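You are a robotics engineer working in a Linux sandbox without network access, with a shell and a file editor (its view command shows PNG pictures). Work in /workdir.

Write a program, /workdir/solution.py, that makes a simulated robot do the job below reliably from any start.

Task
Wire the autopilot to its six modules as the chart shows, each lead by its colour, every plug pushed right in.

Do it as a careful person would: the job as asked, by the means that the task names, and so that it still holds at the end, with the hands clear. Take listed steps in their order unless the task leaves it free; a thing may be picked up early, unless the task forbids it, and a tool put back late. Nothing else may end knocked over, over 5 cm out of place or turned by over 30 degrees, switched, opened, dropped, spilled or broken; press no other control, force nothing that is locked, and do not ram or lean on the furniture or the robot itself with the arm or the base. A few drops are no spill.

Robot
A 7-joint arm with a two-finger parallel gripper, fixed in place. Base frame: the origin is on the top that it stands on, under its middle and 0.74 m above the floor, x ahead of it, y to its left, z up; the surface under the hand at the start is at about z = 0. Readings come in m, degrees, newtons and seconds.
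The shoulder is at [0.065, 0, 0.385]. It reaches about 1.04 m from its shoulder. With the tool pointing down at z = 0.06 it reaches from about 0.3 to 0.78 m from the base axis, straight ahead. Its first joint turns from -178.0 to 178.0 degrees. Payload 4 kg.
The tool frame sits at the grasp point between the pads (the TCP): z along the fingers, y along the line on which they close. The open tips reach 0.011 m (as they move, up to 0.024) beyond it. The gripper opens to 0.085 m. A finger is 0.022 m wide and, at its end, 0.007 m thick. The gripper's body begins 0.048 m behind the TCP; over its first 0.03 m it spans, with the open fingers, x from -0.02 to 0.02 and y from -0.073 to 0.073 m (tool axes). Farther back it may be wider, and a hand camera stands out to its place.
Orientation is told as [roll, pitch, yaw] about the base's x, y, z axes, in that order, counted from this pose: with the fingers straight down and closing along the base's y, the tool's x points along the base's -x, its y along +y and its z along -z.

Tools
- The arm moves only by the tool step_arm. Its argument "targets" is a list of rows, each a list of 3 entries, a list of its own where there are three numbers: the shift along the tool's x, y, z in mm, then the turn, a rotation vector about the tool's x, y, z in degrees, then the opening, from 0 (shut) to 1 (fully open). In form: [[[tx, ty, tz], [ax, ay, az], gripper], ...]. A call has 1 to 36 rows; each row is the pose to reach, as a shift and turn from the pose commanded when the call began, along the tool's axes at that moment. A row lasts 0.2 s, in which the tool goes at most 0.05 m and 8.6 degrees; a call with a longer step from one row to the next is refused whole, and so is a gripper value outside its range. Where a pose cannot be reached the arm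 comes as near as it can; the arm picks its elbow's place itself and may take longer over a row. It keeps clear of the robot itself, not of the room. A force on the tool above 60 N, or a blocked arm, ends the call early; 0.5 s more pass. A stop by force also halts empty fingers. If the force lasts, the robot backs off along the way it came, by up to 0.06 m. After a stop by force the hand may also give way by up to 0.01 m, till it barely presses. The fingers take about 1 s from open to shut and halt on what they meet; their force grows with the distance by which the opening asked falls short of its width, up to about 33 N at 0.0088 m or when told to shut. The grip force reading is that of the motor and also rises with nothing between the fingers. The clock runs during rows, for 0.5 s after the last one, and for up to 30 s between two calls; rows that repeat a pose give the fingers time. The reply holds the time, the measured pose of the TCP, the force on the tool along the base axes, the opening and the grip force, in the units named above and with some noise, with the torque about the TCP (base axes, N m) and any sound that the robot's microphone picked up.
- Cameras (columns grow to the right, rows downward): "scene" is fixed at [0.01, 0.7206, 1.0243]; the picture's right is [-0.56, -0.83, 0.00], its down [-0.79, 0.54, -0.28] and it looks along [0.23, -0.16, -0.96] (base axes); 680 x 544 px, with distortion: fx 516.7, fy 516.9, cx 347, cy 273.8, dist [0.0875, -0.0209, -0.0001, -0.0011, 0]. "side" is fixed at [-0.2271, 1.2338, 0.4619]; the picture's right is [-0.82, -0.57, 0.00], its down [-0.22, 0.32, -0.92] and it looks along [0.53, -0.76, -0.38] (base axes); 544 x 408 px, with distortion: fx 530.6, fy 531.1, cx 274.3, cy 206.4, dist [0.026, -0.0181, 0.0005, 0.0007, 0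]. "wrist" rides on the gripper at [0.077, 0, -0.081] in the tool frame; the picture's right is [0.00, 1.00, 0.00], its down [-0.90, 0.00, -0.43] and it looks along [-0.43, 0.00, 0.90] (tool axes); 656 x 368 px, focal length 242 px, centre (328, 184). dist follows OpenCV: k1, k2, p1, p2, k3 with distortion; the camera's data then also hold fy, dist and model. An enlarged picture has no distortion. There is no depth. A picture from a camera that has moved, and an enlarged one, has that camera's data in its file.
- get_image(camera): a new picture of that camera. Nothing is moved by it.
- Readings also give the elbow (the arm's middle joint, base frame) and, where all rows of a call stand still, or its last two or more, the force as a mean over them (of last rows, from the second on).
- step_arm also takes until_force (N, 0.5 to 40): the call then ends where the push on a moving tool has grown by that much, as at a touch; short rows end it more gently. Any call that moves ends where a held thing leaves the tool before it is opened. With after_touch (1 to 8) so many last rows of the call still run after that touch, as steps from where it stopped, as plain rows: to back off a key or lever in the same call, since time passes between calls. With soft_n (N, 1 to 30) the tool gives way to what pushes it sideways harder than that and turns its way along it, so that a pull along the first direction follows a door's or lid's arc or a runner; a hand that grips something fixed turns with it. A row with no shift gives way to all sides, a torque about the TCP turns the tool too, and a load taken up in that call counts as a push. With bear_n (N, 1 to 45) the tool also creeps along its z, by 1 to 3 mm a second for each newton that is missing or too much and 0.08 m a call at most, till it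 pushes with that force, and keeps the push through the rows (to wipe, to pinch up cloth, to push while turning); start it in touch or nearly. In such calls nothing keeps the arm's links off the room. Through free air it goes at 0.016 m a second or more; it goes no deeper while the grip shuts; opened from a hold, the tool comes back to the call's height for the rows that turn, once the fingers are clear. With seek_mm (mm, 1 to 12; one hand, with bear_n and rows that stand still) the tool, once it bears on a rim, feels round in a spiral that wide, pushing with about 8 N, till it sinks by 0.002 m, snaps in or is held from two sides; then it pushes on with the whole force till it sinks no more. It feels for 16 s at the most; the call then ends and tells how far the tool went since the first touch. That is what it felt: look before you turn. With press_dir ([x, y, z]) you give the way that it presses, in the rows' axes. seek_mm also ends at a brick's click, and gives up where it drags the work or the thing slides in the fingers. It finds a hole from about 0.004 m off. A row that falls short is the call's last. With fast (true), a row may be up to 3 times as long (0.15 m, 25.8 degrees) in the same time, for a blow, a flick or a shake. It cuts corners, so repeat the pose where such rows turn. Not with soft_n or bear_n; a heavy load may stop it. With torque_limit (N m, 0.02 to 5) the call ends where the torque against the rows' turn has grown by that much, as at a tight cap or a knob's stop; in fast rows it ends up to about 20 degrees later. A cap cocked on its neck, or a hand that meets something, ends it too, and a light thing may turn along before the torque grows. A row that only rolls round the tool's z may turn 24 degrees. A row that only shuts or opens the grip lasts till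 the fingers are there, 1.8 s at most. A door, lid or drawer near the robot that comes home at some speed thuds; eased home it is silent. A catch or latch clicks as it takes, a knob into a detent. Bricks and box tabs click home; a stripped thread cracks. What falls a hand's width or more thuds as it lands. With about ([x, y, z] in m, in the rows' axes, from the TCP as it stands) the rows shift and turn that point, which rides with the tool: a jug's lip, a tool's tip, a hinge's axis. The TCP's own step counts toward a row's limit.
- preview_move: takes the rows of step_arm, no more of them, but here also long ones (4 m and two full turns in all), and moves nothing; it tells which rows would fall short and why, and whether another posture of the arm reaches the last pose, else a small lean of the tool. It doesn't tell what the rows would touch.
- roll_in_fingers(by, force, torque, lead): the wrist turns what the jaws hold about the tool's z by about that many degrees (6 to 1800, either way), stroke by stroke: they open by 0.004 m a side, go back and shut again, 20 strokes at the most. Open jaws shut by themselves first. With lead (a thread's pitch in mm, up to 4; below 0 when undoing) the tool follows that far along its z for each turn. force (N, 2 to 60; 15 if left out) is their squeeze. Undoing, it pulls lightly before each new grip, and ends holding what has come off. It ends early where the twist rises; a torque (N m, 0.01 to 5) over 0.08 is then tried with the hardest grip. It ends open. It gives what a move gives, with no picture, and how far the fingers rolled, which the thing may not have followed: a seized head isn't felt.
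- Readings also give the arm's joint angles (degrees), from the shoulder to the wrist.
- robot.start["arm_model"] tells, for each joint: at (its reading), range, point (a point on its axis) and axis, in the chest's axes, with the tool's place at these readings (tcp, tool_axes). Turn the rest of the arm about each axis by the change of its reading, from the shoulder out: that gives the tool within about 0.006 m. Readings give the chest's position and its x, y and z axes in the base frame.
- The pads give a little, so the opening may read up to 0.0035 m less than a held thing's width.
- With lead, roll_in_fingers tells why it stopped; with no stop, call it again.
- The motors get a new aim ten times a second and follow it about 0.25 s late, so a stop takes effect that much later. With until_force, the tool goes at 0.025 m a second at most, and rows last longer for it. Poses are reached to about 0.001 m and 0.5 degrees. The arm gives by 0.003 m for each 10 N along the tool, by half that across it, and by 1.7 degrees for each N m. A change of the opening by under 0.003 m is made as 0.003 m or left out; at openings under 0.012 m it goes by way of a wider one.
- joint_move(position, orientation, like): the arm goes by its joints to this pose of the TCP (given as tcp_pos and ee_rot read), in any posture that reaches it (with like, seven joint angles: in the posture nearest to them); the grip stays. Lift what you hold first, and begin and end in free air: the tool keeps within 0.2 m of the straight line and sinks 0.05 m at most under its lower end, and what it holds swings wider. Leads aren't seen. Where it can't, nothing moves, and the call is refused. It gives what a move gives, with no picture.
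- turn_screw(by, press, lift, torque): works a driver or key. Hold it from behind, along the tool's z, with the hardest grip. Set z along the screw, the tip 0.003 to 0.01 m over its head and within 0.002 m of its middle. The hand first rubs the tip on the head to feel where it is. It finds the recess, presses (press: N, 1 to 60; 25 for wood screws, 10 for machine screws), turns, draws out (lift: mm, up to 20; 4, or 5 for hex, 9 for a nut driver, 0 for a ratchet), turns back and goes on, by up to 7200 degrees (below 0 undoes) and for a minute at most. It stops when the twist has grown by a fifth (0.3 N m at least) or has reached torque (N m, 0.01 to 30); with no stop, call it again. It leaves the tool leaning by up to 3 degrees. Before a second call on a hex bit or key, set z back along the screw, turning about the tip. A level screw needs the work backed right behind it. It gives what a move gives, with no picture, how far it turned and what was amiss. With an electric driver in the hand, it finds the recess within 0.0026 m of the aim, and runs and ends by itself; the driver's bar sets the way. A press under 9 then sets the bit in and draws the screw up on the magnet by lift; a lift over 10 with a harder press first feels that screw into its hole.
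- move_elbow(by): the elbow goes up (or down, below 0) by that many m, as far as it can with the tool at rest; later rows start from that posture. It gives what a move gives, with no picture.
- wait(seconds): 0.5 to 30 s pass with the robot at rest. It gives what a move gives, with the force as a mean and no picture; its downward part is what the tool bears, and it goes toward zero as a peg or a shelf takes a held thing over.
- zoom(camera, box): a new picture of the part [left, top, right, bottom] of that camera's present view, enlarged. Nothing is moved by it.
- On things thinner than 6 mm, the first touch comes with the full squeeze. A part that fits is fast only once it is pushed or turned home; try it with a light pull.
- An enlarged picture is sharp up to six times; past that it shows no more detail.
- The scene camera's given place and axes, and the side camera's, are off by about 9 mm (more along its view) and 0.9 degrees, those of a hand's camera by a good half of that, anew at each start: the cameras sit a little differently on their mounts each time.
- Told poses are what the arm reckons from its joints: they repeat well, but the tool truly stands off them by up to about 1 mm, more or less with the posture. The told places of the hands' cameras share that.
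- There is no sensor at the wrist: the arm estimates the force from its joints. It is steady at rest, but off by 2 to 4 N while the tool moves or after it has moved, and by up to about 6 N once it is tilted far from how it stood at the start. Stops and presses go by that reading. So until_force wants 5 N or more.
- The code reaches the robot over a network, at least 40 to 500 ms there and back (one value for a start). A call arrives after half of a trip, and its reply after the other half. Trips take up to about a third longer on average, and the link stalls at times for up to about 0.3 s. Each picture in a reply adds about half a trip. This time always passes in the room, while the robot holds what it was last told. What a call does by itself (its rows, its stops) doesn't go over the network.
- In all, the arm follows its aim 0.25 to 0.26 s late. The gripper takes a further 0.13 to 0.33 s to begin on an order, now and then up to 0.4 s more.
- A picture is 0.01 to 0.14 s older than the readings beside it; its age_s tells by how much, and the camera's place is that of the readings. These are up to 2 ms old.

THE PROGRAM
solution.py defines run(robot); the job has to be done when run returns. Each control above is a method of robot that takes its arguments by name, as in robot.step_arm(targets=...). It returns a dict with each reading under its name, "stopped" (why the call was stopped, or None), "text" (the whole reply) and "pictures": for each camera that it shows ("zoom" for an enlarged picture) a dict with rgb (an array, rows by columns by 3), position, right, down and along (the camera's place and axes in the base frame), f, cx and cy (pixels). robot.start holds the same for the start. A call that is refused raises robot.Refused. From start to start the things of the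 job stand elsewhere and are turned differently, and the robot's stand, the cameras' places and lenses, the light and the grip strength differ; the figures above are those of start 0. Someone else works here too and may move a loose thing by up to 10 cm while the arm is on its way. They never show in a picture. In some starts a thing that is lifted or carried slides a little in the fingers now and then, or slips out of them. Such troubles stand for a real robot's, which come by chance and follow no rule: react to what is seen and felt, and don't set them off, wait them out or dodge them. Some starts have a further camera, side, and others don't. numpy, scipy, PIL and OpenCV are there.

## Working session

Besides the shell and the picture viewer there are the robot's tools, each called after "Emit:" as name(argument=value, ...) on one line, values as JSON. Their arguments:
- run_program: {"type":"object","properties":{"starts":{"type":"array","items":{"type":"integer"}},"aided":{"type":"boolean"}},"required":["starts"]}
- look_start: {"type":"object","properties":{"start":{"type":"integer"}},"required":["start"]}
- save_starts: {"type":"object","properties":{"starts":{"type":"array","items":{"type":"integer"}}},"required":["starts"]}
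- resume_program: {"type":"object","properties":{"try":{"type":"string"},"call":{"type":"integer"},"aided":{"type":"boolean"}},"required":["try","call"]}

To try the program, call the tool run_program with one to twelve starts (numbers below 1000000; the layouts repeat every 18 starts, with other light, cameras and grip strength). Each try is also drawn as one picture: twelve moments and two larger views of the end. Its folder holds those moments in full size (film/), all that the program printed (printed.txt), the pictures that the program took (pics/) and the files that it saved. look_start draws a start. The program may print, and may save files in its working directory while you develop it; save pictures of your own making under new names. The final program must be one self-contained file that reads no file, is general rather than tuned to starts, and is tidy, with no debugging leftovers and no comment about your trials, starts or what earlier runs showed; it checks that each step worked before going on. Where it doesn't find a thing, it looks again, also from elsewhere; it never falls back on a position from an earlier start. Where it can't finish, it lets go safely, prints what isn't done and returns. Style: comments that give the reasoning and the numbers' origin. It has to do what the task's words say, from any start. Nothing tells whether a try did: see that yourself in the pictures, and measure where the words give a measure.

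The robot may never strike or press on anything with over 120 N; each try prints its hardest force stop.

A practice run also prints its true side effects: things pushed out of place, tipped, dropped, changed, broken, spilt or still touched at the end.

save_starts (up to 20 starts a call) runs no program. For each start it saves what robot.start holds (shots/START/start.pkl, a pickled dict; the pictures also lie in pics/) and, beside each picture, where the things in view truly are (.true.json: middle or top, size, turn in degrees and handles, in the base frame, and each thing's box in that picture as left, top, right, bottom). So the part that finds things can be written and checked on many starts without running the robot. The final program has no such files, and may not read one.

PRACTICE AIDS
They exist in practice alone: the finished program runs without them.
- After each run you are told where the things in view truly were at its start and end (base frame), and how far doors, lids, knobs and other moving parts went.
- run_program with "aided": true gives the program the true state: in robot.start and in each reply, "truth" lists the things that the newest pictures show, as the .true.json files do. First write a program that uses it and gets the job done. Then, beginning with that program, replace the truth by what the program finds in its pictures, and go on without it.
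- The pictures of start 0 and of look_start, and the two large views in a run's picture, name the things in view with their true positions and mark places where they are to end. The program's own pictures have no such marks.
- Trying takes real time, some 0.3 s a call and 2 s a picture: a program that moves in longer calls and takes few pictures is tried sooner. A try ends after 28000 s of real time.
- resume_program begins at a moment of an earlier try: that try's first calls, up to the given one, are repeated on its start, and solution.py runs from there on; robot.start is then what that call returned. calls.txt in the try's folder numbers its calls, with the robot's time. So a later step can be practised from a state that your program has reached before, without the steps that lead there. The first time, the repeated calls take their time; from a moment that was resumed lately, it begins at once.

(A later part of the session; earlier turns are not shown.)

```bash
cd /workdir; cat src/a_core.py src/b_rig.py
```

```text
import copy
import itertools

import cv2
import numpy as np
from scipy.optimize import least_squares
from scipy.spatial.transform import Rotation

UP = np.array([0.0, 0.0, 1.0])


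class Trouble(Exception):
    """A step did not work; the caller looks again or gives up."""


def vec(*numbers):
    return np.array(numbers, float)


def turn(rotvec):
    return Rotation.from_rotvec(rotvec, degrees=True).as_matrix()


def attitude(heading, lean=(0.0, 0.0)):
    """Axes that point to a heading and are then tipped about a level axis."""
    return turn([lean[0], lean[1], 0.0]) @ turn([0.0, 0.0, heading])


def heading_and_lean(axes):
    hinge = np.cross(UP, axes[:, 2])
    sine = np.linalg.norm(hinge)
    lean = hinge / max(sine, 1e-9) * np.degrees(np.arctan2(sine, axes[2, 2]))
    return bearing((turn(-lean) @ axes)[:, 0]), lean[:2]


def bearing(v):
    return float(np.degrees(np.arctan2(v[1], v[0])))


def wrap(angle):
    return (angle + 180.0) % 360.0 - 180.0


def ramp(x, zero, one):
    return np.clip((x - zero) / (one - zero), 0.0, 1.0)


class Pose:
    """A place with three axes (the columns of `axes`)."""

    def __init__(self, place, axes):
        self.place, self.axes = np.array(place, float), np.array(axes, float)

    def at(self, points):
        return np.asarray(points, float) @ self.axes.T + self.place

    def local(self, points):
        return (np.asarray(points, float) - self.place) @ self.axes

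    def inverse(self):
        return Pose(-self.place @ self.axes, self.axes.T)

    def __mul__(self, other):
        return Pose(self.at(other.place), self.axes @ other.axes)

    def shifted(self, x=0.0, y=0.0, z=0.0):
        return Pose(self.at([x, y, z]), self.axes)

    def raised(self, by):
        return Pose(self.place + by * UP, self.axes)

    @property
    def rotvec(self):
        return Rotation.from_matrix(self.axes).as_rotvec(degrees=True)

    @property
    def heading(self):
        return heading_and_lean(self.axes)[0]

    @property
    def tilt(self):
        return float(np.degrees(np.arccos(np.clip(self.axes[2, 2], -1, 1))))


# ------------------------------------------------------------------ the arm

# The "hand" frame is the tool frame turned so that x points away from the wrist
# camera and z up along the fingers: with a plug in the grip, x is its nose.
TOOL_IN_HAND = np.diag([-1.0, 1.0, -1.0])
FULL_OPENING = 85.0
TIP = 24.0            # nearly shut finger tips reach this far past the TCP
ROW_DEGREES = 8.0     # just under the 8.6 degrees that a row may turn
MAX_ROWS = 36


class Arm:
    def __init__(self, robot):
        self.robot = robot
        self.reading = robot.start
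        self.opening = min(FULL_OPENING, self.width)
        self.commanded, self.arrivals = self.pose, 1
        model = robot.start["arm_model"]
        joints = 1000 * np.array(model["point"])
        self.shoulder = 1000 * np.array(robot.start["chest position"]) + joints[1]
        self.hand_length = np.linalg.norm(1000 * np.array(model["tcp"]) - joints[5])
        # 8 mm short of the stretched arm leaves the elbow bent by about 17 degrees.
        self.span = (np.linalg.norm(joints[3] - joints[1])
                     + np.linalg.norm(joints[5] - joints[3]) - 8.0)

    @property
    def pose(self):
        rpy = Rotation.from_euler("xyz", self.reading["ee_rot"], degrees=True)
        return Pose(1000 * np.array(self.reading["tcp_pos"]), rpy.as_matrix())

    @property
    def width(self):
        return 1000 * self.reading["grip_width"]

    @property
    def force(self):
        return np.array(self.reading.get("mean force", self.reading["contact_force"]))

    def heard(self, sound):
        return sound in str(self.reading.get("heard"))

    def step(self, rows, **options):
        """One call through the hand poses `rows`. False if it was ended early."""
        start = self.commanded
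        steps = [start.inverse() * row for row in rows]
        targets = [[(TOOL_IN_HAND @ step.place).tolist(), (TOOL_IN_HAND @ step.rotvec).tolist(),
                    self.opening / FULL_OPENING] for step in steps]
        self.reading = self.robot.step_arm(targets=targets, **options)
        # Rows count from the commanded pose, which no reply gives, so it is reckoned here.
        stopped, miss = self.reading["stopped"], rows[-1].inverse() * self.pose
        pressing = np.linalg.norm(self.force) > 4.5
        if stopped and "row's line" in stopped and len(rows) > 1:
            k = min(range(1, len(rows)), key=lambda i: np.linalg.norm(rows[i].place - self.pose.place))
            line = rows[k].place - rows[k - 1].place
            share = (self.pose.place - rows[k].place) @ line / max(line @ line, 1e-9)
            self.commanded = Pose(rows[k].place + share * line, rows[k].axes)
        elif stopped or (not pressing and np.linalg.norm(miss.place) > 8.0):
            self.commanded, self.arrivals = self.pose, 1
        elif pressing:
            self.commanded = rows[-1]
        else:
            # Free arrivals scatter about it by some 0.4 mm: their running mean keeps it true.
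            self.arrivals = min(self.arrivals + 1, 5)
            self.commanded = rows[-1] * Pose(miss.place / self.arrivals, turn(miss.rotvec / self.arrivals))
        return not stopped

    def grip(self, opening):
        self.opening = opening
        self.step([self.commanded])
        return self.width

    def reaches(self, pose):
        wrist = pose.at([0, 0, self.hand_length]) - self.shoulder
        return np.linalg.norm(wrist) <= self.span

    def within_reach(self, pose, about=(0.0, 0.0, 0.0)):
        """A hand pose, leant towards the shoulder about one of its points as far as need be."""
        pivot = pose.at(about)
        out = pivot - self.shoulder
        hinge = vec(out[1], -out[0], 0.0) / np.hypot(out[0], out[1])
        for lean in np.arange(0.0, 50.0, 0.5):
            leaning = Pose(pivot, turn(lean * hinge) @ pose.axes).shifted(*-np.array(about))
            if self.reaches(leaning):
                break
        return leaning

    def _winding(self, place, heading, near):
        """The heading against the bearing from the shoulder, as the last joint feels it."""
        return near + wrap(heading - bearing(place - self.shoulder) - near)

    def _rows(self, goals, pace):
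        start = self.commanded
        place, (heading, lean) = start.place, heading_and_lean(start.axes)
        # The last joint reads about 180 + winding, so windings from -360 to 0 are in
        # its range; the elbow's swing adds some 25 degrees at either end.
        winding = self._winding(place, heading, self.reading["joint angles"][6] - 180.0)
        rows = []
        for goal in goals:
            to_heading, to_lean = heading_and_lean(goal.axes)
            to_winding = self._winding(goal.place, to_heading, winding)
            spare = 20.0 if abs(to_winding - winding) < 60.0 else 0.0
            if not -360.0 - spare < to_winding < spare:
                to_winding = self._winding(goal.place, to_heading, -180.0)
            swing = to_winding - winding + wrap(
                bearing(goal.place - self.shoulder) - bearing(place - self.shoulder))
            count = int(max(np.linalg.norm(goal.place - place) / pace,
                            np.hypot(swing, np.linalg.norm(to_lean - lean)) / ROW_DEGREES)) + 1
            for t in np.arange(1, count + 1) / count:
                rows.append(Pose(place + t * (goal.place - place),
                                 attitude(heading + t * swing, lean + t * (to_lean - lean))))
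            place, heading, lean, winding = goal.place, to_heading, to_lean, to_winding
        return rows

    def move(self, *goals, pace=40.0, opening=None, **options):
        """Go through the poses, `pace` mm a row. False if a force or a block ended it."""
        if opening is not None:
            self.opening = opening
        rows = self._rows(goals, pace)
        while rows:
            # A row's turn is a rotation vector, which is unambiguous below half a turn.
            count = np.cumprod([np.linalg.norm((self.commanded.inverse() * row).rotvec) < 170
                                for row in rows[:MAX_ROWS]]).sum()
            if not self.step(rows[:count], **options):
                return False
            rows = rows[count:]
        return True

    def go(self, *goals, **options):
        """A move through free air, which has to arrive."""
        if not self.move(*goals, **options):
            raise Trouble("the arm was stopped: %s" % self.reading["stopped"])
        if np.linalg.norm(self.pose.place - goals[-1].place) > 8.0:
            raise Trouble("the arm fell short of its goal")


# ------------------------------------------------------------------ pictures

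CAMERA = vec(-77.0, 0.0, 81.0)   # the wrist camera in the hand frame


class View:
    """A picture with its camera; `mount` corrects the told place and axes."""

    def __init__(self, picture, mount=None):
        self.rgb = np.asarray(picture["rgb"], np.float32)
        self.told = Pose(1000 * np.array(picture["position"]),
                         np.c_[picture["right"], picture["down"], picture["along"]])
        self.focal = vec(picture["f"], picture.get("fy", picture["f"]))
        self.centre = vec(picture["cx"], picture["cy"])
        self.dist = picture.get("dist")
        self.mount(np.zeros(6) if mount is None else mount)

    def mount(self, error):
        self.camera = self.told * Pose(error[:3], turn(error[3:]))
        return self

    def project(self, points):
        q = self.camera.local(points)
        xy = q[..., :2] / np.maximum(q[..., 2:], 1e-3)
        if self.dist is not None:
            # Only the radial terms matter here, and they only hold inside the picture.
            r2 = np.minimum((xy ** 2).sum(-1, keepdims=True), 1.5)
            xy = xy * (1 + self.dist[0] * r2 + self.dist[1] * r2 ** 2)
        return xy * self.focal + self.centre

    def shows(self, points, margin=0.0):
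        uv, size = self.project(points), self.rgb.shape[1::-1]
        return ((uv >= margin) & (uv <= np.array(size) - 1 - margin)).all(-1)

    def sample(self, points, image=None):
        """The picture at a two-dimensional array of points in the room."""
        uv = np.clip(self.project(points), -1e4, 1e4).astype(np.float32)
        return cv2.remap(self.rgb if image is None else image, uv, None, cv2.INTER_LINEAR)

    def on_level(self, pixel, z):
        """Where the ray of a pixel meets a level plane."""
        ray = self.camera.axes @ vec(*(pixel - self.centre) / self.focal, 1.0)
        return self.camera.place + ray * (z - self.camera.place[2]) / ray[2]

    def pixels_per_mm(self, point):
        return self.focal[0] / max(self.camera.local(point)[2], 50.0)

    def around(self, point, radius):
        """The part of the picture within some mm of a point; it is quicker to work on."""
        half = int(radius * self.pixels_per_mm(point)) + 8
        u, v = np.clip(self.project(point), 0, self.rgb.shape[1::-1]).astype(int)
        left, top = max(u - half, 0), max(v - half, 0)
        part = copy.copy(self)
        part.rgb, part.centre = self.rgb[top:v + half, left:u + half], self.centre - [left, top]
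        return part


def grid(pose, xs, ys):
    """Points of a pose's x-y plane, with x along the columns and y along the rows."""
    x, y = np.meshgrid(xs, ys)
    return pose.at(np.dstack([x, y, np.zeros_like(x)]))


class Eye:
    """The wrist camera, with the error of its mount once that has been measured."""

    def __init__(self, robot, arm):
        self.robot, self.arm = robot, arm
        self.error = np.zeros(6)
        first = View(robot.start["pictures"]["wrist"])
        self.whole = first
        self.in_hand = arm.pose.inverse() * first.told

    def hand(self, view):
        """The hand's pose for a picture; the camera's data are steadier than the readings."""
        return view.told * self.in_hand.inverse()

    def look(self, camera="wrist"):
        picture = self.robot.get_image(camera=camera)["pictures"][camera]
        return View(picture, self.error if camera == "wrist" else None)

    def zoom(self, point, across):
        """An enlargement about a point, some `across` mm wide there."""
        self.whole.told = self.arm.pose * self.in_hand
        self.whole.mount(self.error)
        size = np.array(self.whole.rgb.shape[1::-1], float)
        share = np.clip(across * self.whole.pixels_per_mm(point) / size[0], 1 / 6, 1.0)
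        corner = np.clip(self.whole.project(point) - share * size / 2, 0, size - share * size)
        box = [int(round(v)) for v in (*corner, *(corner + share * size))]
        return View(self.robot.zoom(camera="wrist", box=box)["pictures"]["zoom"], self.error)


# ------------------------------------------------------------------ colours

# Hue (middle, half width) and the saturation from which a colour counts; the
# wooden top has hue 38 and saturation 0.5, so yellow has to be stricter.
HUES = {"red": (0, 16, 0.45), "yellow": (50, 10, 0.6), "green": (125, 32, 0.3),
        "teal": (177, 18, 0.3), "blue": (220, 22, 0.4), "purple": (280, 26, 0.3)}


def hsv(rgb):
    return cv2.split(cv2.cvtColor(np.ascontiguousarray(rgb / 255, np.float32), cv2.COLOR_RGB2HSV))


def colour_map(rgb, name):
    """How much each pixel looks like a named colour, from 0 to 1."""
    hue, saturation, value = hsv(rgb)
    if name == "dark":
        return ramp(value, 0.42, 0.28) * ramp(value, 0.0, 0.02)
    if name == "white":
        return ramp(saturation, 0.36, 0.26) * ramp(value, 0.15, 0.3)
    if name == "grey":
        return ramp(saturation, 0.2, 0.1) * ramp(value, 0.3, 0.45)
    middle, half, least = HUES[name]
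    return (ramp(np.abs(wrap(hue - middle)), half + 5, half - 3)
            * ramp(saturation, least - 0.08, least + 0.08) * ramp(value, 0.04, 0.1))


# ------------------------------------------------------------------ the rig

# The rig's own dimensions, triangulated from wrist pictures. Its frame: x towards
# the autopilot, y to the left, z = 0 at the height of the sockets.
PLATE_Z, MAT_Z, TABLE_Z = -13.5, -21.8, -27.8
PORTS = ["TELEM", "RC IN", "CAM", "I2C", "GPS port", "MOTOR"]
MODULES = {"GPS": (45, 1), "MODEM": (-10, 1), "RANGE": (-65, 1),
           "RECEIVER": (45, -1), "ESC": (-10, -1), "CAMERA": (-65, -1)}
# A socket's pose: the middle of its mouth, x pointing in.
SOCKETS = {name: Pose([86.8, 72.6 - 29.04 * k, 0], attitude(0)) for k, name in enumerate(PORTS)}
SOCKETS.update({name: Pose([x, 117.6 * side, 0], attitude(90 * side))
                for name, (x, side) in MODULES.items()})
# What the rig looks like from above, in groups: how many mm they may stray, and coloured points.
RIG_LOOKS = [(0, [("red", 45, -139, 12), ("green", -10, -139, 12), ("blue", -10, 139, 12), ("teal", -65, 139, 12)]),
             (0, [("dark", 110, y, 12) for y in (-75, -50, -25, 0, 25, 50, 75)] + [("dark", -65, -139, 12)]
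              + [("grey", x, y, 12) for x in (-70, 55) for y in (-80, 0, 80)]
              + [("grey", 105, y, 12) for y in (-130, 130)])]
SOCKET_HEIGHT = 30.0   # over the robot's top; only a first guess, it is measured later


def search_rig(views, looks, middle, half, headings, cell):
    """The rig's pose that best explains some pictures, and a score up to 1.

    A point counts if any picture shows its colour. The groups' scores are multiplied,
    so that all of them have to be there.
    """
    steps, rim = np.arange(-half - 350, half + 350, cell), int(350 / cell)
    inner, box, maps = len(steps) - 2 * rim, int(30 / cell) | 1, {}
    for stray, group in looks:
        for name, z in {(name, z) for name, _, _, z in group}:
            level = grid(Pose([*middle[:2], SOCKET_HEIGHT + z], np.eye(3)), steps, steps)
            seen = np.max([cv2.blur(colour_map(view.sample(level), name), (box, box)) for view in views], 0)
            maps[name, z] = cv2.dilate(seen, np.ones((int(2 * stray / cell) | 1,) * 2))
    tried = []
    for heading in headings:
        axes, score = attitude(heading), 1.0
        for _, group in looks:
            corners = np.rint(np.array([look[1:] for look in group]) @ axes.T / cell).astype(int) + rim
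            score = score * np.mean([maps[name, z][j:j + inner, i:i + inner]
                                     for (name, _, _, z), (i, j, _) in zip(group, corners)], 0)
        j, i = np.unravel_index(score.argmax(), score.shape)
        place = [middle[0] + steps[i + rim], middle[1] + steps[j + rim], SOCKET_HEIGHT]
        tried.append((Pose(place, axes), max(float(score[j, i]), 0.0) ** (1 / len(looks))))
    return max(tried, key=lambda t: t[1])


def find_socket(view, socket, radius):
    """The pixel of a socket's middle, by matching its face seen square on, or None.

    The socket may be `radius` mm off on the table.
    """
    sight = socket.local(view.camera.place)
    if -sight[0] < 0.25 * np.linalg.norm(sight) or not view.shows(socket.place):
        return None
    cell = 0.2
    # A pale bezel round a grey chamfer of 11.7 x 6.2 mm and a black hole of 10.3 x 4.8 mm.
    xs, ys = np.arange(-35, 36) * cell, np.arange(-27, 28) * cell

    def box(width, height):
        return np.outer(ramp(height / 2 - np.abs(ys), -cell / 2, cell / 2),
                        ramp(width / 2 - np.abs(xs), -cell / 2, cell / 2))

    pattern = (1 - 0.45 * box(11.7, 6.2) - 0.55 * box(10.3, 4.8)).astype(np.float32)
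    face = Pose(socket.place, socket.axes[:, [1, 2, 0]])
    # Seen steeply, a small shift on the table is a large one up or down the face.
    n, m = int(radius / cell), int(radius / cell * max(1.0, -sight[2] / sight[0]))
    seen = view.sample(grid(face, np.arange(-35 - n, 36 + n) * cell,
                            np.arange(-27 - m, 28 + m) * cell)).mean(2)
    match = cv2.matchTemplate(seen, cv2.GaussianBlur(pattern, (0, 0), 1.0), cv2.TM_CCOEFF_NORMED)
    j, i = np.unravel_index(match.argmax(), match.shape)
    if match[j, i] < 0.92 or not (0 < i < 2 * n and 0 < j < 2 * m):
        return None

    def summit(a, b, c):
        return 0.5 * (a - c) / min(a - 2 * b + c, -1e-9)

    found = face.at([(i - n + summit(*match[j, i - 1:i + 2])) * cell,
                     (j - m + summit(*match[j - 1:j + 2, i])) * cell, 0])
    return view.project(found) if view.shows(found, 8) else None


def sightings(view, rig, radius):
    found = {name: find_socket(view, rig * socket, radius) for name, socket in SOCKETS.items()}
    return {name: pixel for name, pixel in found.items() if pixel is not None}


def misfit(view, points, pixels):
    """How far, in mm, points lie off the rays of their pixels."""
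    return ((view.project(points) - pixels) / view.focal * view.camera.local(points)[:, 2:]).ravel()


SEAM = vec(-11.0, 0.0, -15.0)   # where the shut fingers meet, on the camera's side


def find_seam(view, hand):
    """The pixel of SEAM: the two black pads make a stripe 2.2 mm wide between grey fingers."""
    ys = np.arange(-70, 71) * 0.1
    face = hand * Pose(SEAM, np.eye(3)[:, [1, 2, 0]])
    across = np.log(view.sample(grid(face, ys, np.arange(-5, 6))).mean((0, 2)) + 15)
    pattern = np.where(np.abs(np.arange(-22, 23)) <= 11, -1.0, 1.0)
    match = np.correlate(across - across.mean(), pattern - pattern.mean(), "same")
    return view.project(face.at([ys[match.argmax()], 0, 0]))


def adjust(shots, rig, error, touch=None):
    """Fit the rig's pose and the camera's mount to sockets seen from several poses.

    Each picture may be shifted a little, as the arm truly stands off its told pose.
    `touch` adds the sockets' height as felt, and a picture of the seam with its place and pixel.
    """
    def residuals(x):
        pose = Pose(x[6:9], attitude(x[9]))
        # Each term is divided by its expected error; the mount's is from the robot's data.
        out = [x[:3] / [4.0, 4.0, 8.0], x[3:6] / 0.6, (x[6:10] - guess) / [30, 30, 10, 5], x[10:] / 0.3]
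        if touch is not None:
            height, view, seam, pixel = touch
            out.append([(x[8] - height) / 0.2, misfit(view.mount(x[:6]), seam[None], pixel)[0] / 0.07])
        for k, (view, seen) in enumerate(shots):
            points = pose.at([SOCKETS[name].place for name in seen]) + x[10 + 3 * k:13 + 3 * k]
            out.append(misfit(view.mount(x[:6]), points, np.array(list(seen.values()))) / 0.15)
        return np.concatenate(out)

    guess = vec(*rig.place, rig.heading)
    fit = least_squares(residuals, np.r_[error, guess, np.zeros(3 * len(shots))], loss="soft_l1")
    return Pose(fit.x[6:9], attitude(fit.x[9])), fit.x[:6]


def readjust(shots, rig):
    """Fit only the rig's place on the table to sockets seen with a known mount."""
    def moved(x):
        return Pose(rig.place + vec(x[0], x[1], 0.0), attitude(rig.heading + x[2]))

    def residuals(x):
        return np.concatenate([x / [10, 10, 1]] + [
            misfit(view, moved(x).at([SOCKETS[name].place for name in seen]),
                   np.array(list(seen.values()))) / 0.3 for view, seen in shots])

    return moved(least_squares(residuals, np.zeros(3), loss="soft_l1").x)
```

```bash
cd /workdir; cat src/c_plug.py src/d_chart.py
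```

```text
# ------------------------------------------------------------------ plugs

# A plug's frame: the middle of its body, x out of the nose, z through the flat side.
# Its sizes are triangulated from wrist pictures.
BODY = vec(10.0, 7.0, 5.0)      # half sizes; the edges are rounded by 0.8 mm
NOSE = vec(3.5, 4.5, 2.0)
NOSE_TIP = BODY[0] + 2 * NOSE[0]
BOOT = ((-10.0, 3.2), (-16.0, 2.0))   # x and radius at both ends of the cable's cone
LEFT, RIGHT, ENDS, METAL, CONE = range(5)


def plug_edges():
    """Points on a plug's edges: place, direction, the two faces there, rounding, part."""
    rows, unit = [], np.eye(3)
    for middle, half, rounding in ((0.0, BODY, 0.8), (BODY[0] + NOSE[0], NOSE, 0.2)):
        for along, (i, j) in enumerate(((1, 2), (0, 2), (0, 1))):
            for a, b in itertools.product((unit[i], -unit[i]), (unit[j], -unit[j])):
                if middle and a[0] < 0:
                    continue
                part = METAL if middle else ENDS if along else LEFT if a[1] > 0 else RIGHT
                for s in np.linspace(-1, 1, max(2, int(half[along] * 0.8))) * (half[along] - 1.2):
                    place = middle * unit[0] + (a + b) * (half - rounding) + s * unit[along]
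                    rows.append([*place, *unit[along], *a, *b, rounding, part])
    for x, radius in np.linspace(*BOOT, 9)[1::2]:
        rows += [[x, 0, 0, side, 0, 0, 0, 0, 0, 0, 0, 0, radius, CONE] for side in (1, -1)]
    rows = np.array(rows)
    return rows[:, 0:3], rows[:, 3:6], rows[:, 6:9], rows[:, 9:12], rows[:, 12], rows[:, 13]


PLUG_EDGES = plug_edges()


def silhouette(eye_point):
    """The plug's outline as seen from a point of its frame: places, directions, parts."""
    place, along, face_a, face_b, rounding, part = PLUG_EDGES
    sight = eye_point - place
    normal = np.cross(along, sight)
    normal /= np.linalg.norm(normal, axis=1, keepdims=True)
    normal[(normal * (face_a + face_b)).sum(1) < 0] *= -1
    rim = ((normal * face_a).sum(1) > -0.02) & ((normal * face_b).sum(1) > -0.02)
    place = place + rounding[:, None] * normal
    # The body hides what lies behind it, and gives no contrast to the cone before it.
    ends = (np.array([-BODY, BODY])[:, None] - place) / (sight + 1e-9)
    enter, leave = ends.min(0).max(1), ends.max(0).min(1)
    covered = (enter < leave) & np.where(part == METAL, leave > 0, part == CONE)
    keep = rim & ~covered
    return place[keep], along[keep], part[keep]


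def edge_field(rgb, blur, pixels_per_mm):
    """Edges as vectors of doubled angle, of length near 1 however strong the edge is.

    Logarithms make an edge in the hand's shadow count like one in the light.
    """
    sigma = max(0.7, blur * pixels_per_mm)
    image = cv2.GaussianBlur(np.log(rgb + 15), (0, 0), sigma)
    gx, gy = (cv2.Sobel(image, cv2.CV_32F, *order, ksize=1) * sigma for order in ((1, 0), (0, 1)))
    xx, yy, xy = (gx * gx).sum(2), (gy * gy).sum(2), (gx * gy).sum(2)
    nearby = cv2.dilate(xx + yy, np.ones((int(4 * sigma) | 1,) * 2))
    # The 0.1 is about a step of 7 % in brightness: fainter edges count for less.
    return np.dstack([xx - yy, 2 * xy]) / (nearby + 0.1 ** 2)[..., None]


def edge_support(view, field, places, axes, outline):
    """For many poses at once, the edge strength at each point of the plug's outline."""
    points = places[:, None] + outline[0] @ axes.transpose(0, 2, 1)
    uv = view.project(points)
    d = view.project(points + outline[1] @ axes.transpose(0, 2, 1)) - uv
    edges = cv2.remap(field, np.clip(uv, -1e4, 1e4).astype(np.float32), None, cv2.INTER_LINEAR)
    dx, dy = d[..., 0], d[..., 1]
    across = edges[..., 0] * (dy * dy - dx * dx) - edges[..., 1] * 2 * dx * dy
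    return across / (dx * dx + dy * dy + 1e-9)


def fit_plug(views, guess, spread, blurs):
    """The plug pose near a guess whose outline lies best on the pictures' edges.

    `spread` tells how far off the guess may be, in mm along and degrees about its own
    axes. Random poses are drawn and narrowed round the best, on ever sharper edges.
    """
    random = np.random.default_rng(0)
    spread = np.array(spread, float)
    views = [view.around(guess.place, 40.0) for view in views]
    mean, cover, pose = np.zeros(6), np.eye(6), guess
    for blur in blurs:
        fields = [edge_field(view.rgb, blur, view.pixels_per_mm(guess.place)) for view in views]
        cover = cover + np.diag(np.minimum(vec(1, 1, 1, 4, 4, 4) * blur / spread, 1) ** 2) / 4
        for _ in range(6):
            draws = random.multivariate_normal(mean, cover, 500)
            places = guess.at(draws[:, :3] * spread[:3])
            axes = guess.axes @ turn(draws[:, 3:] * spread[3:])
            support = np.mean([edge_support(view, field, places, axes,
                                            silhouette(pose.local(view.camera.place))).mean(1)
                               for view, field in zip(views, fields)], 0)
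            # A slight pull to the guess decides whatever the pictures leave open.
            best = draws[np.argsort(0.01 * (draws ** 2).sum(1) - support)[:50]]
            mean, cover = best.mean(0), 0.8 * np.cov(best.T) + 0.2 * cover
            pose = guess * Pose(mean[:3] * spread[:3], turn(mean[3:] * spread[3:]))
    return pose


def likeness(view, plug, colour, blur, parts=range(5)):
    """From 0 to 1, how surely the picture shows a plug of that colour in that pose.

    Its top has to have the colour, and every part of its outline has to lie on an edge.
    """
    view = view.around(plug.place, 40.0)
    field = edge_field(view.rgb, blur, view.pixels_per_mm(plug.place))
    outline = silhouette(plug.local(view.camera.place))
    support = edge_support(view, field, plug.place[None], plug.axes[None], outline)[0]
    means = [support[outline[2] == part].mean() for part in parts if part in outline[2]]
    top = view.sample(grid(plug.shifted(z=BODY[2]), np.arange(-7, 8), np.arange(-4, 5)))
    return float(colour_map(top, colour).mean() * np.exp(np.log(np.clip(means, 0.02, 1)).mean()))


def spot_plugs(view, colour, points, free):
    """Plugs of a colour that lie flat: (likeness, pose), best first.

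    `points` is a square grid at the height of their tops; `free` tells where one can be.
    """
    cell = points[0, 1, 0] - points[0, 0, 0]
    top = view.sample(points)
    field = edge_field(top, 1.3, 1 / cell)
    # Seen from above, a body is a rectangle of edges round a patch of its colour.
    places, directions, parts = silhouette(vec(0, 0, 1e4))
    headings, shapes = np.arange(0, 180, 12), []
    for heading in headings:
        pattern, axes = np.zeros((2, 25, 25), np.float32), attitude(heading)
        for place, (dx, dy, _) in zip(places[parts <= ENDS] @ axes.T, directions[parts <= ENDS] @ axes.T):
            i, j = np.rint(place[:2] / cell).astype(int) + 12
            pattern[:, j, i] += vec(dy * dy - dx * dx, -2 * dx * dy) / np.sum(parts <= ENDS)
        shapes.append(sum(cv2.filter2D(field[..., k], -1, pattern[k]) for k in (0, 1)))
    patch = cv2.erode(cv2.blur(colour_map(top, colour), (3, 3)), np.ones((5, 5)))
    score = np.max(shapes, 0) * patch * view.shows(points, 10) * free
    found = []
    for _ in range(8):
        j, i = np.unravel_index(score.argmax(), score.shape)
        if score[j, i] < 0.15:
            break
        heading = headings[np.argmax([shape[j, i] for shape in shapes])]
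        fits = [fit_plug([view], Pose(points[j, i] - BODY[2] * UP, attitude(heading + about)),
                         [2, 2, 1, 4, 4, 8], (1.0, 0.5)) for about in (0, 180)]
        found.append(max(((likeness(view, fit, colour, 0.5), fit) for fit in fits), key=lambda f: f[0]))
        cv2.circle(score, (int(i), int(j)), int(14 / cell), 0.0, -1)
    return sorted(found, key=lambda f: -f[0])


def triangulate_plug(views, guess, colour):
    """A plug's pose from close pictures, or None if they don't show it.

    Each is fitted by itself, so that a slight error in a camera's pose can't smear the
    outline; the lines of sight then give the place.
    """
    fits = [(view, fit_plug([view], guess, [3, 3, 2, 8, 8, 8], (1.2, 0.6, 0.3, 0.15))) for view in views]
    log("   likeness", [likeness(view, fit, colour, 0.3) for view, fit in fits])  # DBG
    fits = [(view, fit) for view, fit in fits if likeness(view, fit, colour, 0.3) > 0.3]
    if not fits:
        return None
    weights = []
    for view, fit in fits:
        ray = fit.place - view.camera.place
        # Along its ray a picture tells only by the plug's size, some thirty times less well.
        weights.append(np.eye(3) - 0.999 * np.outer(ray, ray) / (ray @ ray))
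    place = np.linalg.solve(sum(weights), sum(w @ fit.place for w, (_, fit) in zip(weights, fits)))
    return Pose(place, Rotation.from_matrix([fit.axes for _, fit in fits]).mean().as_matrix())


def fit_held_plug(view, expected):
    """A held plug's pose and the mean edge strength on it.

    The fingers fix its middle and its heading, and crowd its sides with edges of their
    own, so only the edges that run across it are used. One picture can't tell a shift
    along the plug from one along the fingers; it is taken to be the first.
    """
    # x, z and the spans in y of: back below and beside the cone, back top, front top, nose.
    edges = [(-9.8, -4.8, (3.6, 5.6)), (-9.4, 4.9, (1, 3, 5)), (9.8, 4.8, (1, 3, 5)), (NOSE_TIP, 2, (2,))]
    places = np.array([(x, side * y, z) for x, z, ys in edges for y in ys for side in (1, -1)])
    outline = places, np.tile([0.0, 1.0, 0.0], (len(places), 1))
    view = view.around(expected.place, 40.0)
    field = edge_field(view.rgb, 0.4, view.pixels_per_mm(expected.place))
    shift, roll, pitch = (m.ravel() for m in np.meshgrid(
        np.arange(-10, 10.1, 0.25), np.arange(-24, 24.1, 1.5), np.arange(-24, 24.1, 3.0)))
    middles = expected.at(np.outer(shift, [1, 0, 0]))
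    axes = expected.axes @ turn(np.c_[roll, pitch, 0 * roll])
    support = np.concatenate([edge_support(view, field, middles[part], axes[part], outline).mean(1)
                              for part in np.array_split(np.arange(len(shift)), 4)])
    # Where the picture leaves it open, the plug has stayed as it was.
    best = np.argmax(support - 0.01 * abs(shift) - 0.003 * abs(roll) - 0.008 * abs(pitch))
    return Pose(middles[best], axes[best]), float(support[best])


# ------------------------------------------------------------------ the chart

# The sheet leans back behind the autopilot. Its frame: x up along it, y to the left.
CHART_FOOT = vec(174.0, 0.0, TABLE_Z)
CHART_LEAN, CHART_HALF_WIDTH, CHART_TOP = 27.0, 212.0, 245.0
# The drawing shows the rig from above, each module as a box of its own colour, and a
# 13 mm square in a lead's colour at each socket. Places are measured on the sheet.
CHART_BOXES = {"blue": (113, 155), "teal": (54, 157), "red": (170, -156), "green": (112, -157)}
CHART_SQUARES = {name: (206, 79 - 32.1 * k) for k, name in enumerate(PORTS)}
CHART_SQUARES.update({"GPS": (177, 119), "MODEM": (119, 120), "RANGE": (60, 122),
                      "RECEIVER": (162, -122), "ESC": (104, -123), "CAMERA": (45, -124)})
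LEADS = ["red", "yellow", "green", "blue", "purple", "white"]


def chart_sheet(foot):
    return foot * Pose([0, 0, 0], turn([0, CHART_LEAN - 90, 0]))


# The drawing alone could pass for the rig; the rig with the chart behind it can't be mistaken.
SCENE_LOOKS = RIG_LOOKS + [(22, [(name, *CHART_FOOT + chart_sheet(Pose([6, 0, 0], np.eye(3))).at([x, y, 0]))
                                 for name, (x, y) in CHART_BOXES.items()])]


def find_chart(view, rig):
    """Where the chart's foot stands, by the best match of its coloured boxes."""
    maps = {name: cv2.GaussianBlur(colour_map(view.rgb, name), (0, 0), 1.0) for name in CHART_BOXES}
    foot = rig.shifted(*CHART_FOOT)
    for step, count, degrees in ((10.0, 11, 4.0), (2.0, 5, 1.0)):
        shifts = grid(foot, *[step * np.arange(-count, count + 1)] * 2).reshape(-1, 1, 3)
        tried = []
        for heading in foot.heading + degrees * np.arange(-4, 5):
            sheet = chart_sheet(Pose([0, 0, 0], attitude(heading)))
            score = 0.0
            for name, (x, y) in CHART_BOXES.items():
                box = grid(sheet.shifted(x, y), np.linspace(-17, 17, 5), np.linspace(-25, 25, 6))
                score = score + view.sample(shifts + box.reshape(-1, 3), maps[name]).mean(1)
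            tried.append((score.max(), Pose(shifts[score.argmax(), 0], attitude(heading))))
        foot = max(tried, key=lambda t: t[0])[1]
    return foot


def read_chart(view, foot):
    """The colour that belongs in each socket, or None if the chart can't be made out."""
    window, wiring = np.arange(-3, 4), {}
    for name, (x, y) in CHART_SQUARES.items():
        square = view.sample(grid(chart_sheet(foot).shifted(x, y), window, window))
        votes = {colour: colour_map(square, colour).mean() for colour in LEADS}
        wiring[name] = max(votes, key=votes.get)
    # A misplaced sample would fall on the pale paper, and white would come up twice.
    once_each = all(sorted(wiring[name] for name in ends) == sorted(LEADS) for ends in (PORTS, MODULES))
    return wiring if once_each else None
```

```bash
cd /workdir; cat src/e_job.py | head -330
```

```text
# ------------------------------------------------------------------ getting about

# Heights are those of the TCP over the sockets.
OVER_ALL = 110.0        # the tips clear the whole rig
HANGING = 300.0         # a whole lead, 250 mm long, does
ANTENNA = vec(-2.0, 150.0, 48.0)
RIG_SCORE = 0.42        # with its shadows and labels the rig scores 0.55 to 0.8
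OPEN = 22.0             # 4 mm of play on either side of a plug, and 3 mm to the next one


class Bench:
    """What is known of the work place, and the ways through it."""

    def __init__(self, robot):
        self.robot = robot
        self.arm = Arm(robot)
        self.eye = Eye(robot, self.arm)
        self.level = SOCKET_HEIGHT
        self.calibrated = False
        self.rig = None
        self.chart = None

    def socket(self, name):
        return self.rig * SOCKETS[name]

    def above(self, place, heading, height):
        """A hand pose over a place, clear of the robot, the antenna and the chart."""
        out = (place - self.arm.shoulder)[:2]
        place = vec(*self.arm.shoulder[:2] + out * max(1.0, 280.0 / np.linalg.norm(out)), 0.0)
        if self.rig is not None and np.hypot(*(self.rig.local(place) - ANTENNA)[:2]) < 70.0:
            height = max(height, ANTENNA[2] + TIP + 10.0)
        if self.chart is not None:
            x, y, _ = self.chart.local(place)
            if x < 300.0 and abs(y) < CHART_HALF_WIDTH + 100.0:
                # The 45 mm leave room for the camera, if that is turned to the sheet.
                height = max(height, min((x + 45.0) / np.tan(np.radians(CHART_LEAN)), CHART_TOP + 45.0))
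        return self.arm.within_reach(Pose(place + (self.level + height) * UP, attitude(heading)))

    def travel(self, goal, opening=OPEN):
        """Up, across and down."""
        here = self.arm.pose
        heights = [max(pose.place[2] - self.level, OVER_ALL) for pose in (here, goal)]
        path = [self.above(here.place, here.heading, heights[0])]
        if np.linalg.norm(goal.place - here.place) > 400.0:
            # Half way the straight line might pass too near the robot.
            path.append(self.above((here.place + goal.place) / 2, goal.heading, max(heights)))
        path.append(self.above(goal.place, goal.heading, heights[1]))
        self.arm.go(*path, goal, opening=opening)

    def over_rig(self, x, y, height, heading=0.0):
        return self.above(self.rig.at([x, y, 0]), self.rig.heading + heading, height)

    def rig_guesses(self):
        """Where the rig may be: where it was, or where the cameras show it from here or all round."""
        if self.rig is not None:
            yield self.rig
        for about in (None, 0, 45, 90, -45, -90):
            if about is not None:
                # High up and near the robot, neither the chart nor a wall is in the way.
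                self.travel(self.above(self.arm.shoulder + attitude(about) @ vec(330, 0, 0), about, 380.0))
            guess, score = search_rig([self.eye.look("scene"), self.eye.look()], SCENE_LOOKS,
                                      vec(300, 0, 0), 700, np.arange(0, 360, 4), 6.0)
            log("guess", pr(guess), score)  # DBG
            if score > RIG_SCORE:
                yield guess

    def find_rig(self):
        for guess in self.rig_guesses():
            # At this height the tips also clear the chart.
            self.travel(self.above(guess.at([-20, 0, 0]), guess.heading, CHART_TOP + 45.0))
            rig, score = search_rig([self.eye.look()], RIG_LOOKS, guess.place, 150,
                                    guess.heading + np.arange(-30, 31), 3.0)
            log("coarse", pr(rig), score)  # DBG
            if score < RIG_SCORE:
                continue
            # This search is good to some 5 mm and 3 degrees; within that nothing has moved.
            if (self.calibrated and np.linalg.norm((rig.place - self.rig.place)[:2]) < 8.0
                    and abs(wrap(rig.heading - self.rig.heading)) < 4.5):
                return
            self.rig = Pose([*rig.place[:2], self.level], rig.axes)
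            if self.survey():
                return
        raise Trouble("the rig is nowhere to be seen")

    def survey(self):
        """Measure the rig by its sockets and, the first time, the camera's mount with it.

        Near and far pictures part the mount's turn from its shift, wide apart ones give
        its roll, and a quarter turn of the hand parts it from the rig's own place.
        """
        side = 1 if self.arm.reading["joint angles"][6] < 0 else -1
        shots = []
        for x, y, height, heading, middle in ((30, 0, 220, 0, (87, 0)), (90, 75, 75, 0, (87, 40)),
                                              (90, -75, 75, 0, (87, -40)), (15, 0, 60, 0, (87, 0)),
                                              (-10, 95 * side, 85, 90 * side, (-10, 117 * side))):
            self.arm.go(self.over_rig(x, y, height, heading), opening=45.0)
            view = self.eye.zoom(self.rig.at([*middle, 0]), 200)
            # The ports are 29 mm apart, so a search of 13 mm can't take one for the next.
            seen = sightings(view, self.rig, 13.0)
            if not (shots or self.calibrated or len(seen) >= 4):
                return False    # the hand goes no lower over something that may not be the rig
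            if seen:
                shots.append((view, seen))
                if self.calibrated:
                    self.rig = readjust(shots, self.rig)
                else:
                    self.rig, self.eye.error = adjust(shots, self.rig, self.eye.error)
            log(list(seen), pr(self.rig), self.eye.error)  # DBG
        if self.calibrated:
            return bool(shots)
        if len(shots) < 4 or shots[-1][0] is not view:
            return False
        self.level = self.feel_plate() - PLATE_Z
        # The fingers' seam ties the camera to the grip, sideways, where it matters most.
        self.arm.grip(0.0)
        view = self.eye.zoom(self.arm.pose.at(SEAM), 50)
        hand = self.eye.hand(view)
        touch = self.level, view, hand.at(SEAM), find_seam(view, hand)
        dump("seam", view=vd(view), hand=pd(hand), read=pd(self.arm.pose))  # DBG
        log("seam", misfit(view, touch[2][None], touch[3]), pr(hand.inverse() * self.arm.pose), adjust(shots, self.rig, self.eye.error)[1])  # DBG
        self.rig, self.eye.error = adjust(shots, self.rig, self.eye.error, touch)
        log("rig", pr(self.rig), self.eye.error, self.level)  # DBG
        self.calibrated = True
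        return True

    def feel_plate(self):
        """The plate's height by touch, which pictures give only to a centimetre."""
        over = Pose(self.rig.at([0, 0, PLATE_Z + TIP + 20]), attitude(self.arm.pose.heading))
        self.arm.go(over.raised(60), over, opening=20.0)
        if self.arm.move(over.raised(-45), pace=1.0, until_force=5):
            raise Trouble("the plate was not felt")
        height = self.arm.pose.place[2] - TIP
        self.arm.go(over.raised(30))
        return height

    def read_wiring(self):
        for x, y, height in ((170, 0, 320), (140, 60, 350), (140, -60, 350), (90, 0, 400)):
            self.travel(self.over_rig(x, y, height), opening=FULL_OPENING)
            view = self.eye.look()
            foot = find_chart(view, self.rig)
            wiring = read_chart(view, foot)
            log("chart", pr(self.rig.inverse() * foot), wiring and list(wiring.values()))  # DBG
            dump("chart", view=vd(view), rig=pd(self.rig))  # DBG
            if wiring:
                self.chart = foot
                return wiring
        raise Trouble("the chart can't be read")


# ------------------------------------------------------------------ the job

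# The plug in the hand's frame. The tips stay 1.3 mm above its underside, and the
# fingers' front edge 4 mm behind the body's, clear of the socket.
GRIP = Pose([5.0, 0.0, -20.3], np.eye(3))
PINCH = Pose([22.0, 0.0, -20.0], np.eye(3))   # the same when held by the cable behind its cone
GIVE = 0.65             # mm by which the hand yields to each newton across the tool
LOW = 45.0              # a height at which a held plug clears the modules


def inward(name):
    """1 if the middle of the plate is to a socket's left, else -1."""
    return np.sign(SOCKETS[name].local([0, 0, 0])[1])


class Job(Bench):
    def __init__(self, robot):
        super().__init__(robot)
        self.wiring = {}      # socket -> the colour that belongs in it
        self.seated = set()   # sockets whose plug is home
        self.lying = {}       # colour -> where a loose plug of it was left
        self.missed = []      # places at which a plug could not be gripped
        self.held = None      # the pose of the plug in the hand

    def home(self, name):
        """The pose of a plug that is right in."""
        return self.socket(name).shifted(-BODY[0])

    def begun(self, name, plug):
        """Whether a plug's nose is in a socket."""
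        x, y, z = self.socket(name).local(plug.at([NOSE_TIP, 0, 0]))
        return 1.0 < x < 10.0 and np.hypot(y, z) < 3.0

    def parking(self, colour):
        """Where a lead's free end is laid: on the mat behind the plate, in reach of its port."""
        port = next(name for name in PORTS if self.wiring[name] == colour)
        return self.socket(port) * Pose([-220, 88 * inward(port), 0], attitude(180 - 33 * inward(port)))

    # ---- finding a plug

    def spot(self, view, colour, place, half):
        """Plugs in a picture, on the mat or the plate and outside what stands there."""
        steps = np.arange(-half, half, 1.25)
        points = grid(Pose(place, np.eye(3)), steps, steps)
        x, y, _ = np.moveaxis(self.rig.local(points), -1, 0)
        on_plate = (abs(x - 20) < 115) & (abs(y) < 165)
        points[..., 2] = self.level + np.where(on_plate, PLATE_Z, MAT_Z) + 2 * BODY[2]
        taken = (abs(x - 110) < 28) & (abs(y) < 96) | (abs(x + 10) < 80) & (abs(abs(y) - 139) < 26)
        x, y, _ = np.moveaxis(self.chart.local(points), -1, 0)
        taken |= (x > -10) & (abs(y) < CHART_HALF_WIDTH + 10)
        for name in self.seated:
            taken |= np.linalg.norm((points - self.home(name).place)[..., :2], axis=-1) < 13
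        found = spot_plugs(view, colour, points, ~taken)
        log("spot", colour, half, [(round(s, 2), pr(self.rig.inverse() * p).round()) for s, p in found if s > 0.1])  # DBG
        dump("spot", view=vd(view), colour=colour, place=place, half=half, rig=pd(self.rig), chart=pd(self.chart), seated=set(self.seated))  # DBG
        return found

    def spot_near(self, colour, place, across):
        place = vec(*place[:2], self.level + MAT_Z + BODY[2])
        # In an enlargement a real plug scores 0.3 to 0.7 and anything else under 0.2.
        return [plug for score, plug in self.spot(self.eye.zoom(place, across), colour, place, across / 2)
                if score > 0.25]

    def misses(self, plug):
        return sum(np.linalg.norm(plug.place - place) < 15.0 for place in self.missed)

    def awkwardness(self, plug):
        """Leaning the hand is bad, and so is crowding the rig, the robot or the chart."""
        out = np.linalg.norm((plug.place - self.arm.shoulder)[:2])
        x, y, _ = self.chart.local(plug.place)
        by_chart = max(0.0, x + 45.0) if abs(y) < CHART_HALF_WIDTH + 100.0 else 0.0
        on_plate = plug.place[2] > self.level + PLATE_Z
        return (max(0.0, out - 700.0) + 3 * max(0.0, 330.0 - out) + 5 * by_chart + 30 * on_plate
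                + 100 * self.misses(plug) + 0.03 * abs(wrap(plug.heading - self.rig.heading)))

    def hints(self, colour, count):
        """Poses at which loose plugs of a colour are seen; there are `count` of them."""
        if colour in self.lying:
            left = self.lying.pop(colour)
            if left.place[2] < self.level + PLATE_Z + 2 * BODY[2]:
                self.travel(self.above(left.at([40, 0, 0]), left.heading, OVER_ALL))
                yield from self.spot_near(colour, left.place, 260)[:1]
            else:
                yield left      # it hangs in its socket
        for x, y, heading in ((10, 0, 0), (-60, 0, 0), (0, 220, 0), (0, -220, 0), (-100, 0, 180)):
            self.travel(self.over_rig(x, y, 250.0, heading))
            plugs = []
            for score, plug in self.spot(self.eye.look(), colour, self.rig.at([x, y, 0]), 480):
                if len(plugs) < count and score > 0.1:
                    plugs += [near for near in self.spot_near(colour, plug.place, 150)
                              if all(np.linalg.norm(near.place - other.place) > 10 for other in plugs)]
            yield from sorted(plugs, key=self.awkwardness)

    def measure(self, colour, guess):
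        """A plug's exact pose from two close pictures, or None."""
        poses = [self.above(guess.at([10, side, 0]), guess.heading, 55.0) for side in (55, -55)]
        poses.sort(key=lambda pose: np.linalg.norm(pose.place - self.arm.pose.place))
        views = []
        for pose, go in zip(poses, (self.travel, self.arm.go)):
            go(pose)
            views.append(self.eye.zoom(guess.place, 80))
        plug = triangulate_plug(views, guess, colour)
        dump("plug", views=[vd(v) for v in views], colour=colour, guess=pd(guess), plug=pd(plug or guess))  # DBG
        if plug is None:
            return None
        log("plug", colour, pr(self.rig.inverse() * plug))  # DBG
        # The pictures give its height to about 1 mm; what it rests on gives it better.
        lowest = plug.place[2] - abs(plug.axes[2]) @ (BODY - 0.8) - 0.8
        ray = plug.place - np.mean([view.camera.place for view in views], 0)
        for ground in (self.level + MAT_Z, self.level + PLATE_Z):
            if abs(ground - lowest) < 2.2:
                return Pose(plug.place + ray * (ground - lowest) / ray[2], plug.axes)
        return plug

    def locate(self, colour, count):
        for hint in self.hints(colour, count):
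            plug = self.measure(colour, hint)
            if plug is not None:
                return plug
        raise Trouble("no loose %s plug is to be seen" % colour)

    # ---- taking and leaving a plug

    def close_on(self, plug, hand, opening, press_in):
        """Lower the open fingers to a pose by a plug and shut them; gives the width held.

        A leaning hand meets the ground with one finger first, which may go `press_in` mm
        deeper: it rises again in closing, and the other stays low on the plug.
        """
        arm = self.arm
        ground = plug.place[2] - abs(plug.axes[2]) @ BODY
        lowest = min(hand.at([x, y * (opening / 2 + 7), -TIP])[2] for x in (-11, 11) for y in (-1, 1))
        hand = hand.shifted(z=max(0.0, ground - press_in - lowest))
        arm.go(hand.shifted(z=50), hand.shifted(z=22), opening=opening, pace=25.0)
        self.missed.append(plug.place)
        if not arm.move(hand.shifted(z=3), pace=4.0, until_force=8):
            raise Trouble("there is no room for the fingers beside the plug")
        arm.move(hand, pace=3.0)
        held = arm.pose.inverse() * plug
        width = arm.grip(0.0)
        log("grip", width, "lean", hand.tilt, pr(held), arm.force)  # DBG
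        return width, Pose(held.place * [1, 0, 1], turn(held.rotvec * [1, 1, 0]))

    def pick(self, plug):
        """Grip a plug by its sides."""
        width, held = self.close_on(plug, self.arm.within_reach(plug * GRIP.inverse(), GRIP.place), OPEN, 1.5)
        # Held askew by a leaning hand, the 14 mm body reads up to 2 mm wider.
        if not 12.0 < width < 16.5:
            raise Trouble("the fingers did not close on the plug's sides")
        self.held, self.missed = held, []

    def pinch(self, plug):
        """Grip a plug by its cable, which works at any lean, to move it to a better place."""
        hand = Pose(plug.place, attitude(plug.heading)) * PINCH.inverse()
        width, _ = self.close_on(plug, self.arm.within_reach(hand.raised(-1.0), [0, 0, -20]), 14.0, 0.5)
        # The pads sink round the cable, which then reads 1.3 mm.
        if not 0.6 < width < 7.0:
            raise Trouble("the fingers did not close on the cable")
        self.held, self.missed = PINCH, []

    def let_go(self):
        self.held = None
        self.arm.grip(max(OPEN, self.arm.width + 4.0))
        here = self.arm.pose
        self.arm.move(here.shifted(z=12), here.shifted(z=45), pace=15.0)

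    def put_down(self, colour, alone):
        """Lay down whatever is held, so that the lead can be taken up afresh from the free mat.

        A loose lead has its other end there already; else this end is carried there.
        """
        arm = self.arm
        if self.held is not None and arm.width > 0.6:
            self.lying[colour] = parking = self.parking(colour)
            here = arm.pose
            low = self.above(here.place, here.heading, LOW)
            arm.move(low, pace=15.0)
            if not alone:
                low = self.above(parking.at([-self.held.place[0], 0, 0]), parking.heading, LOW)
```

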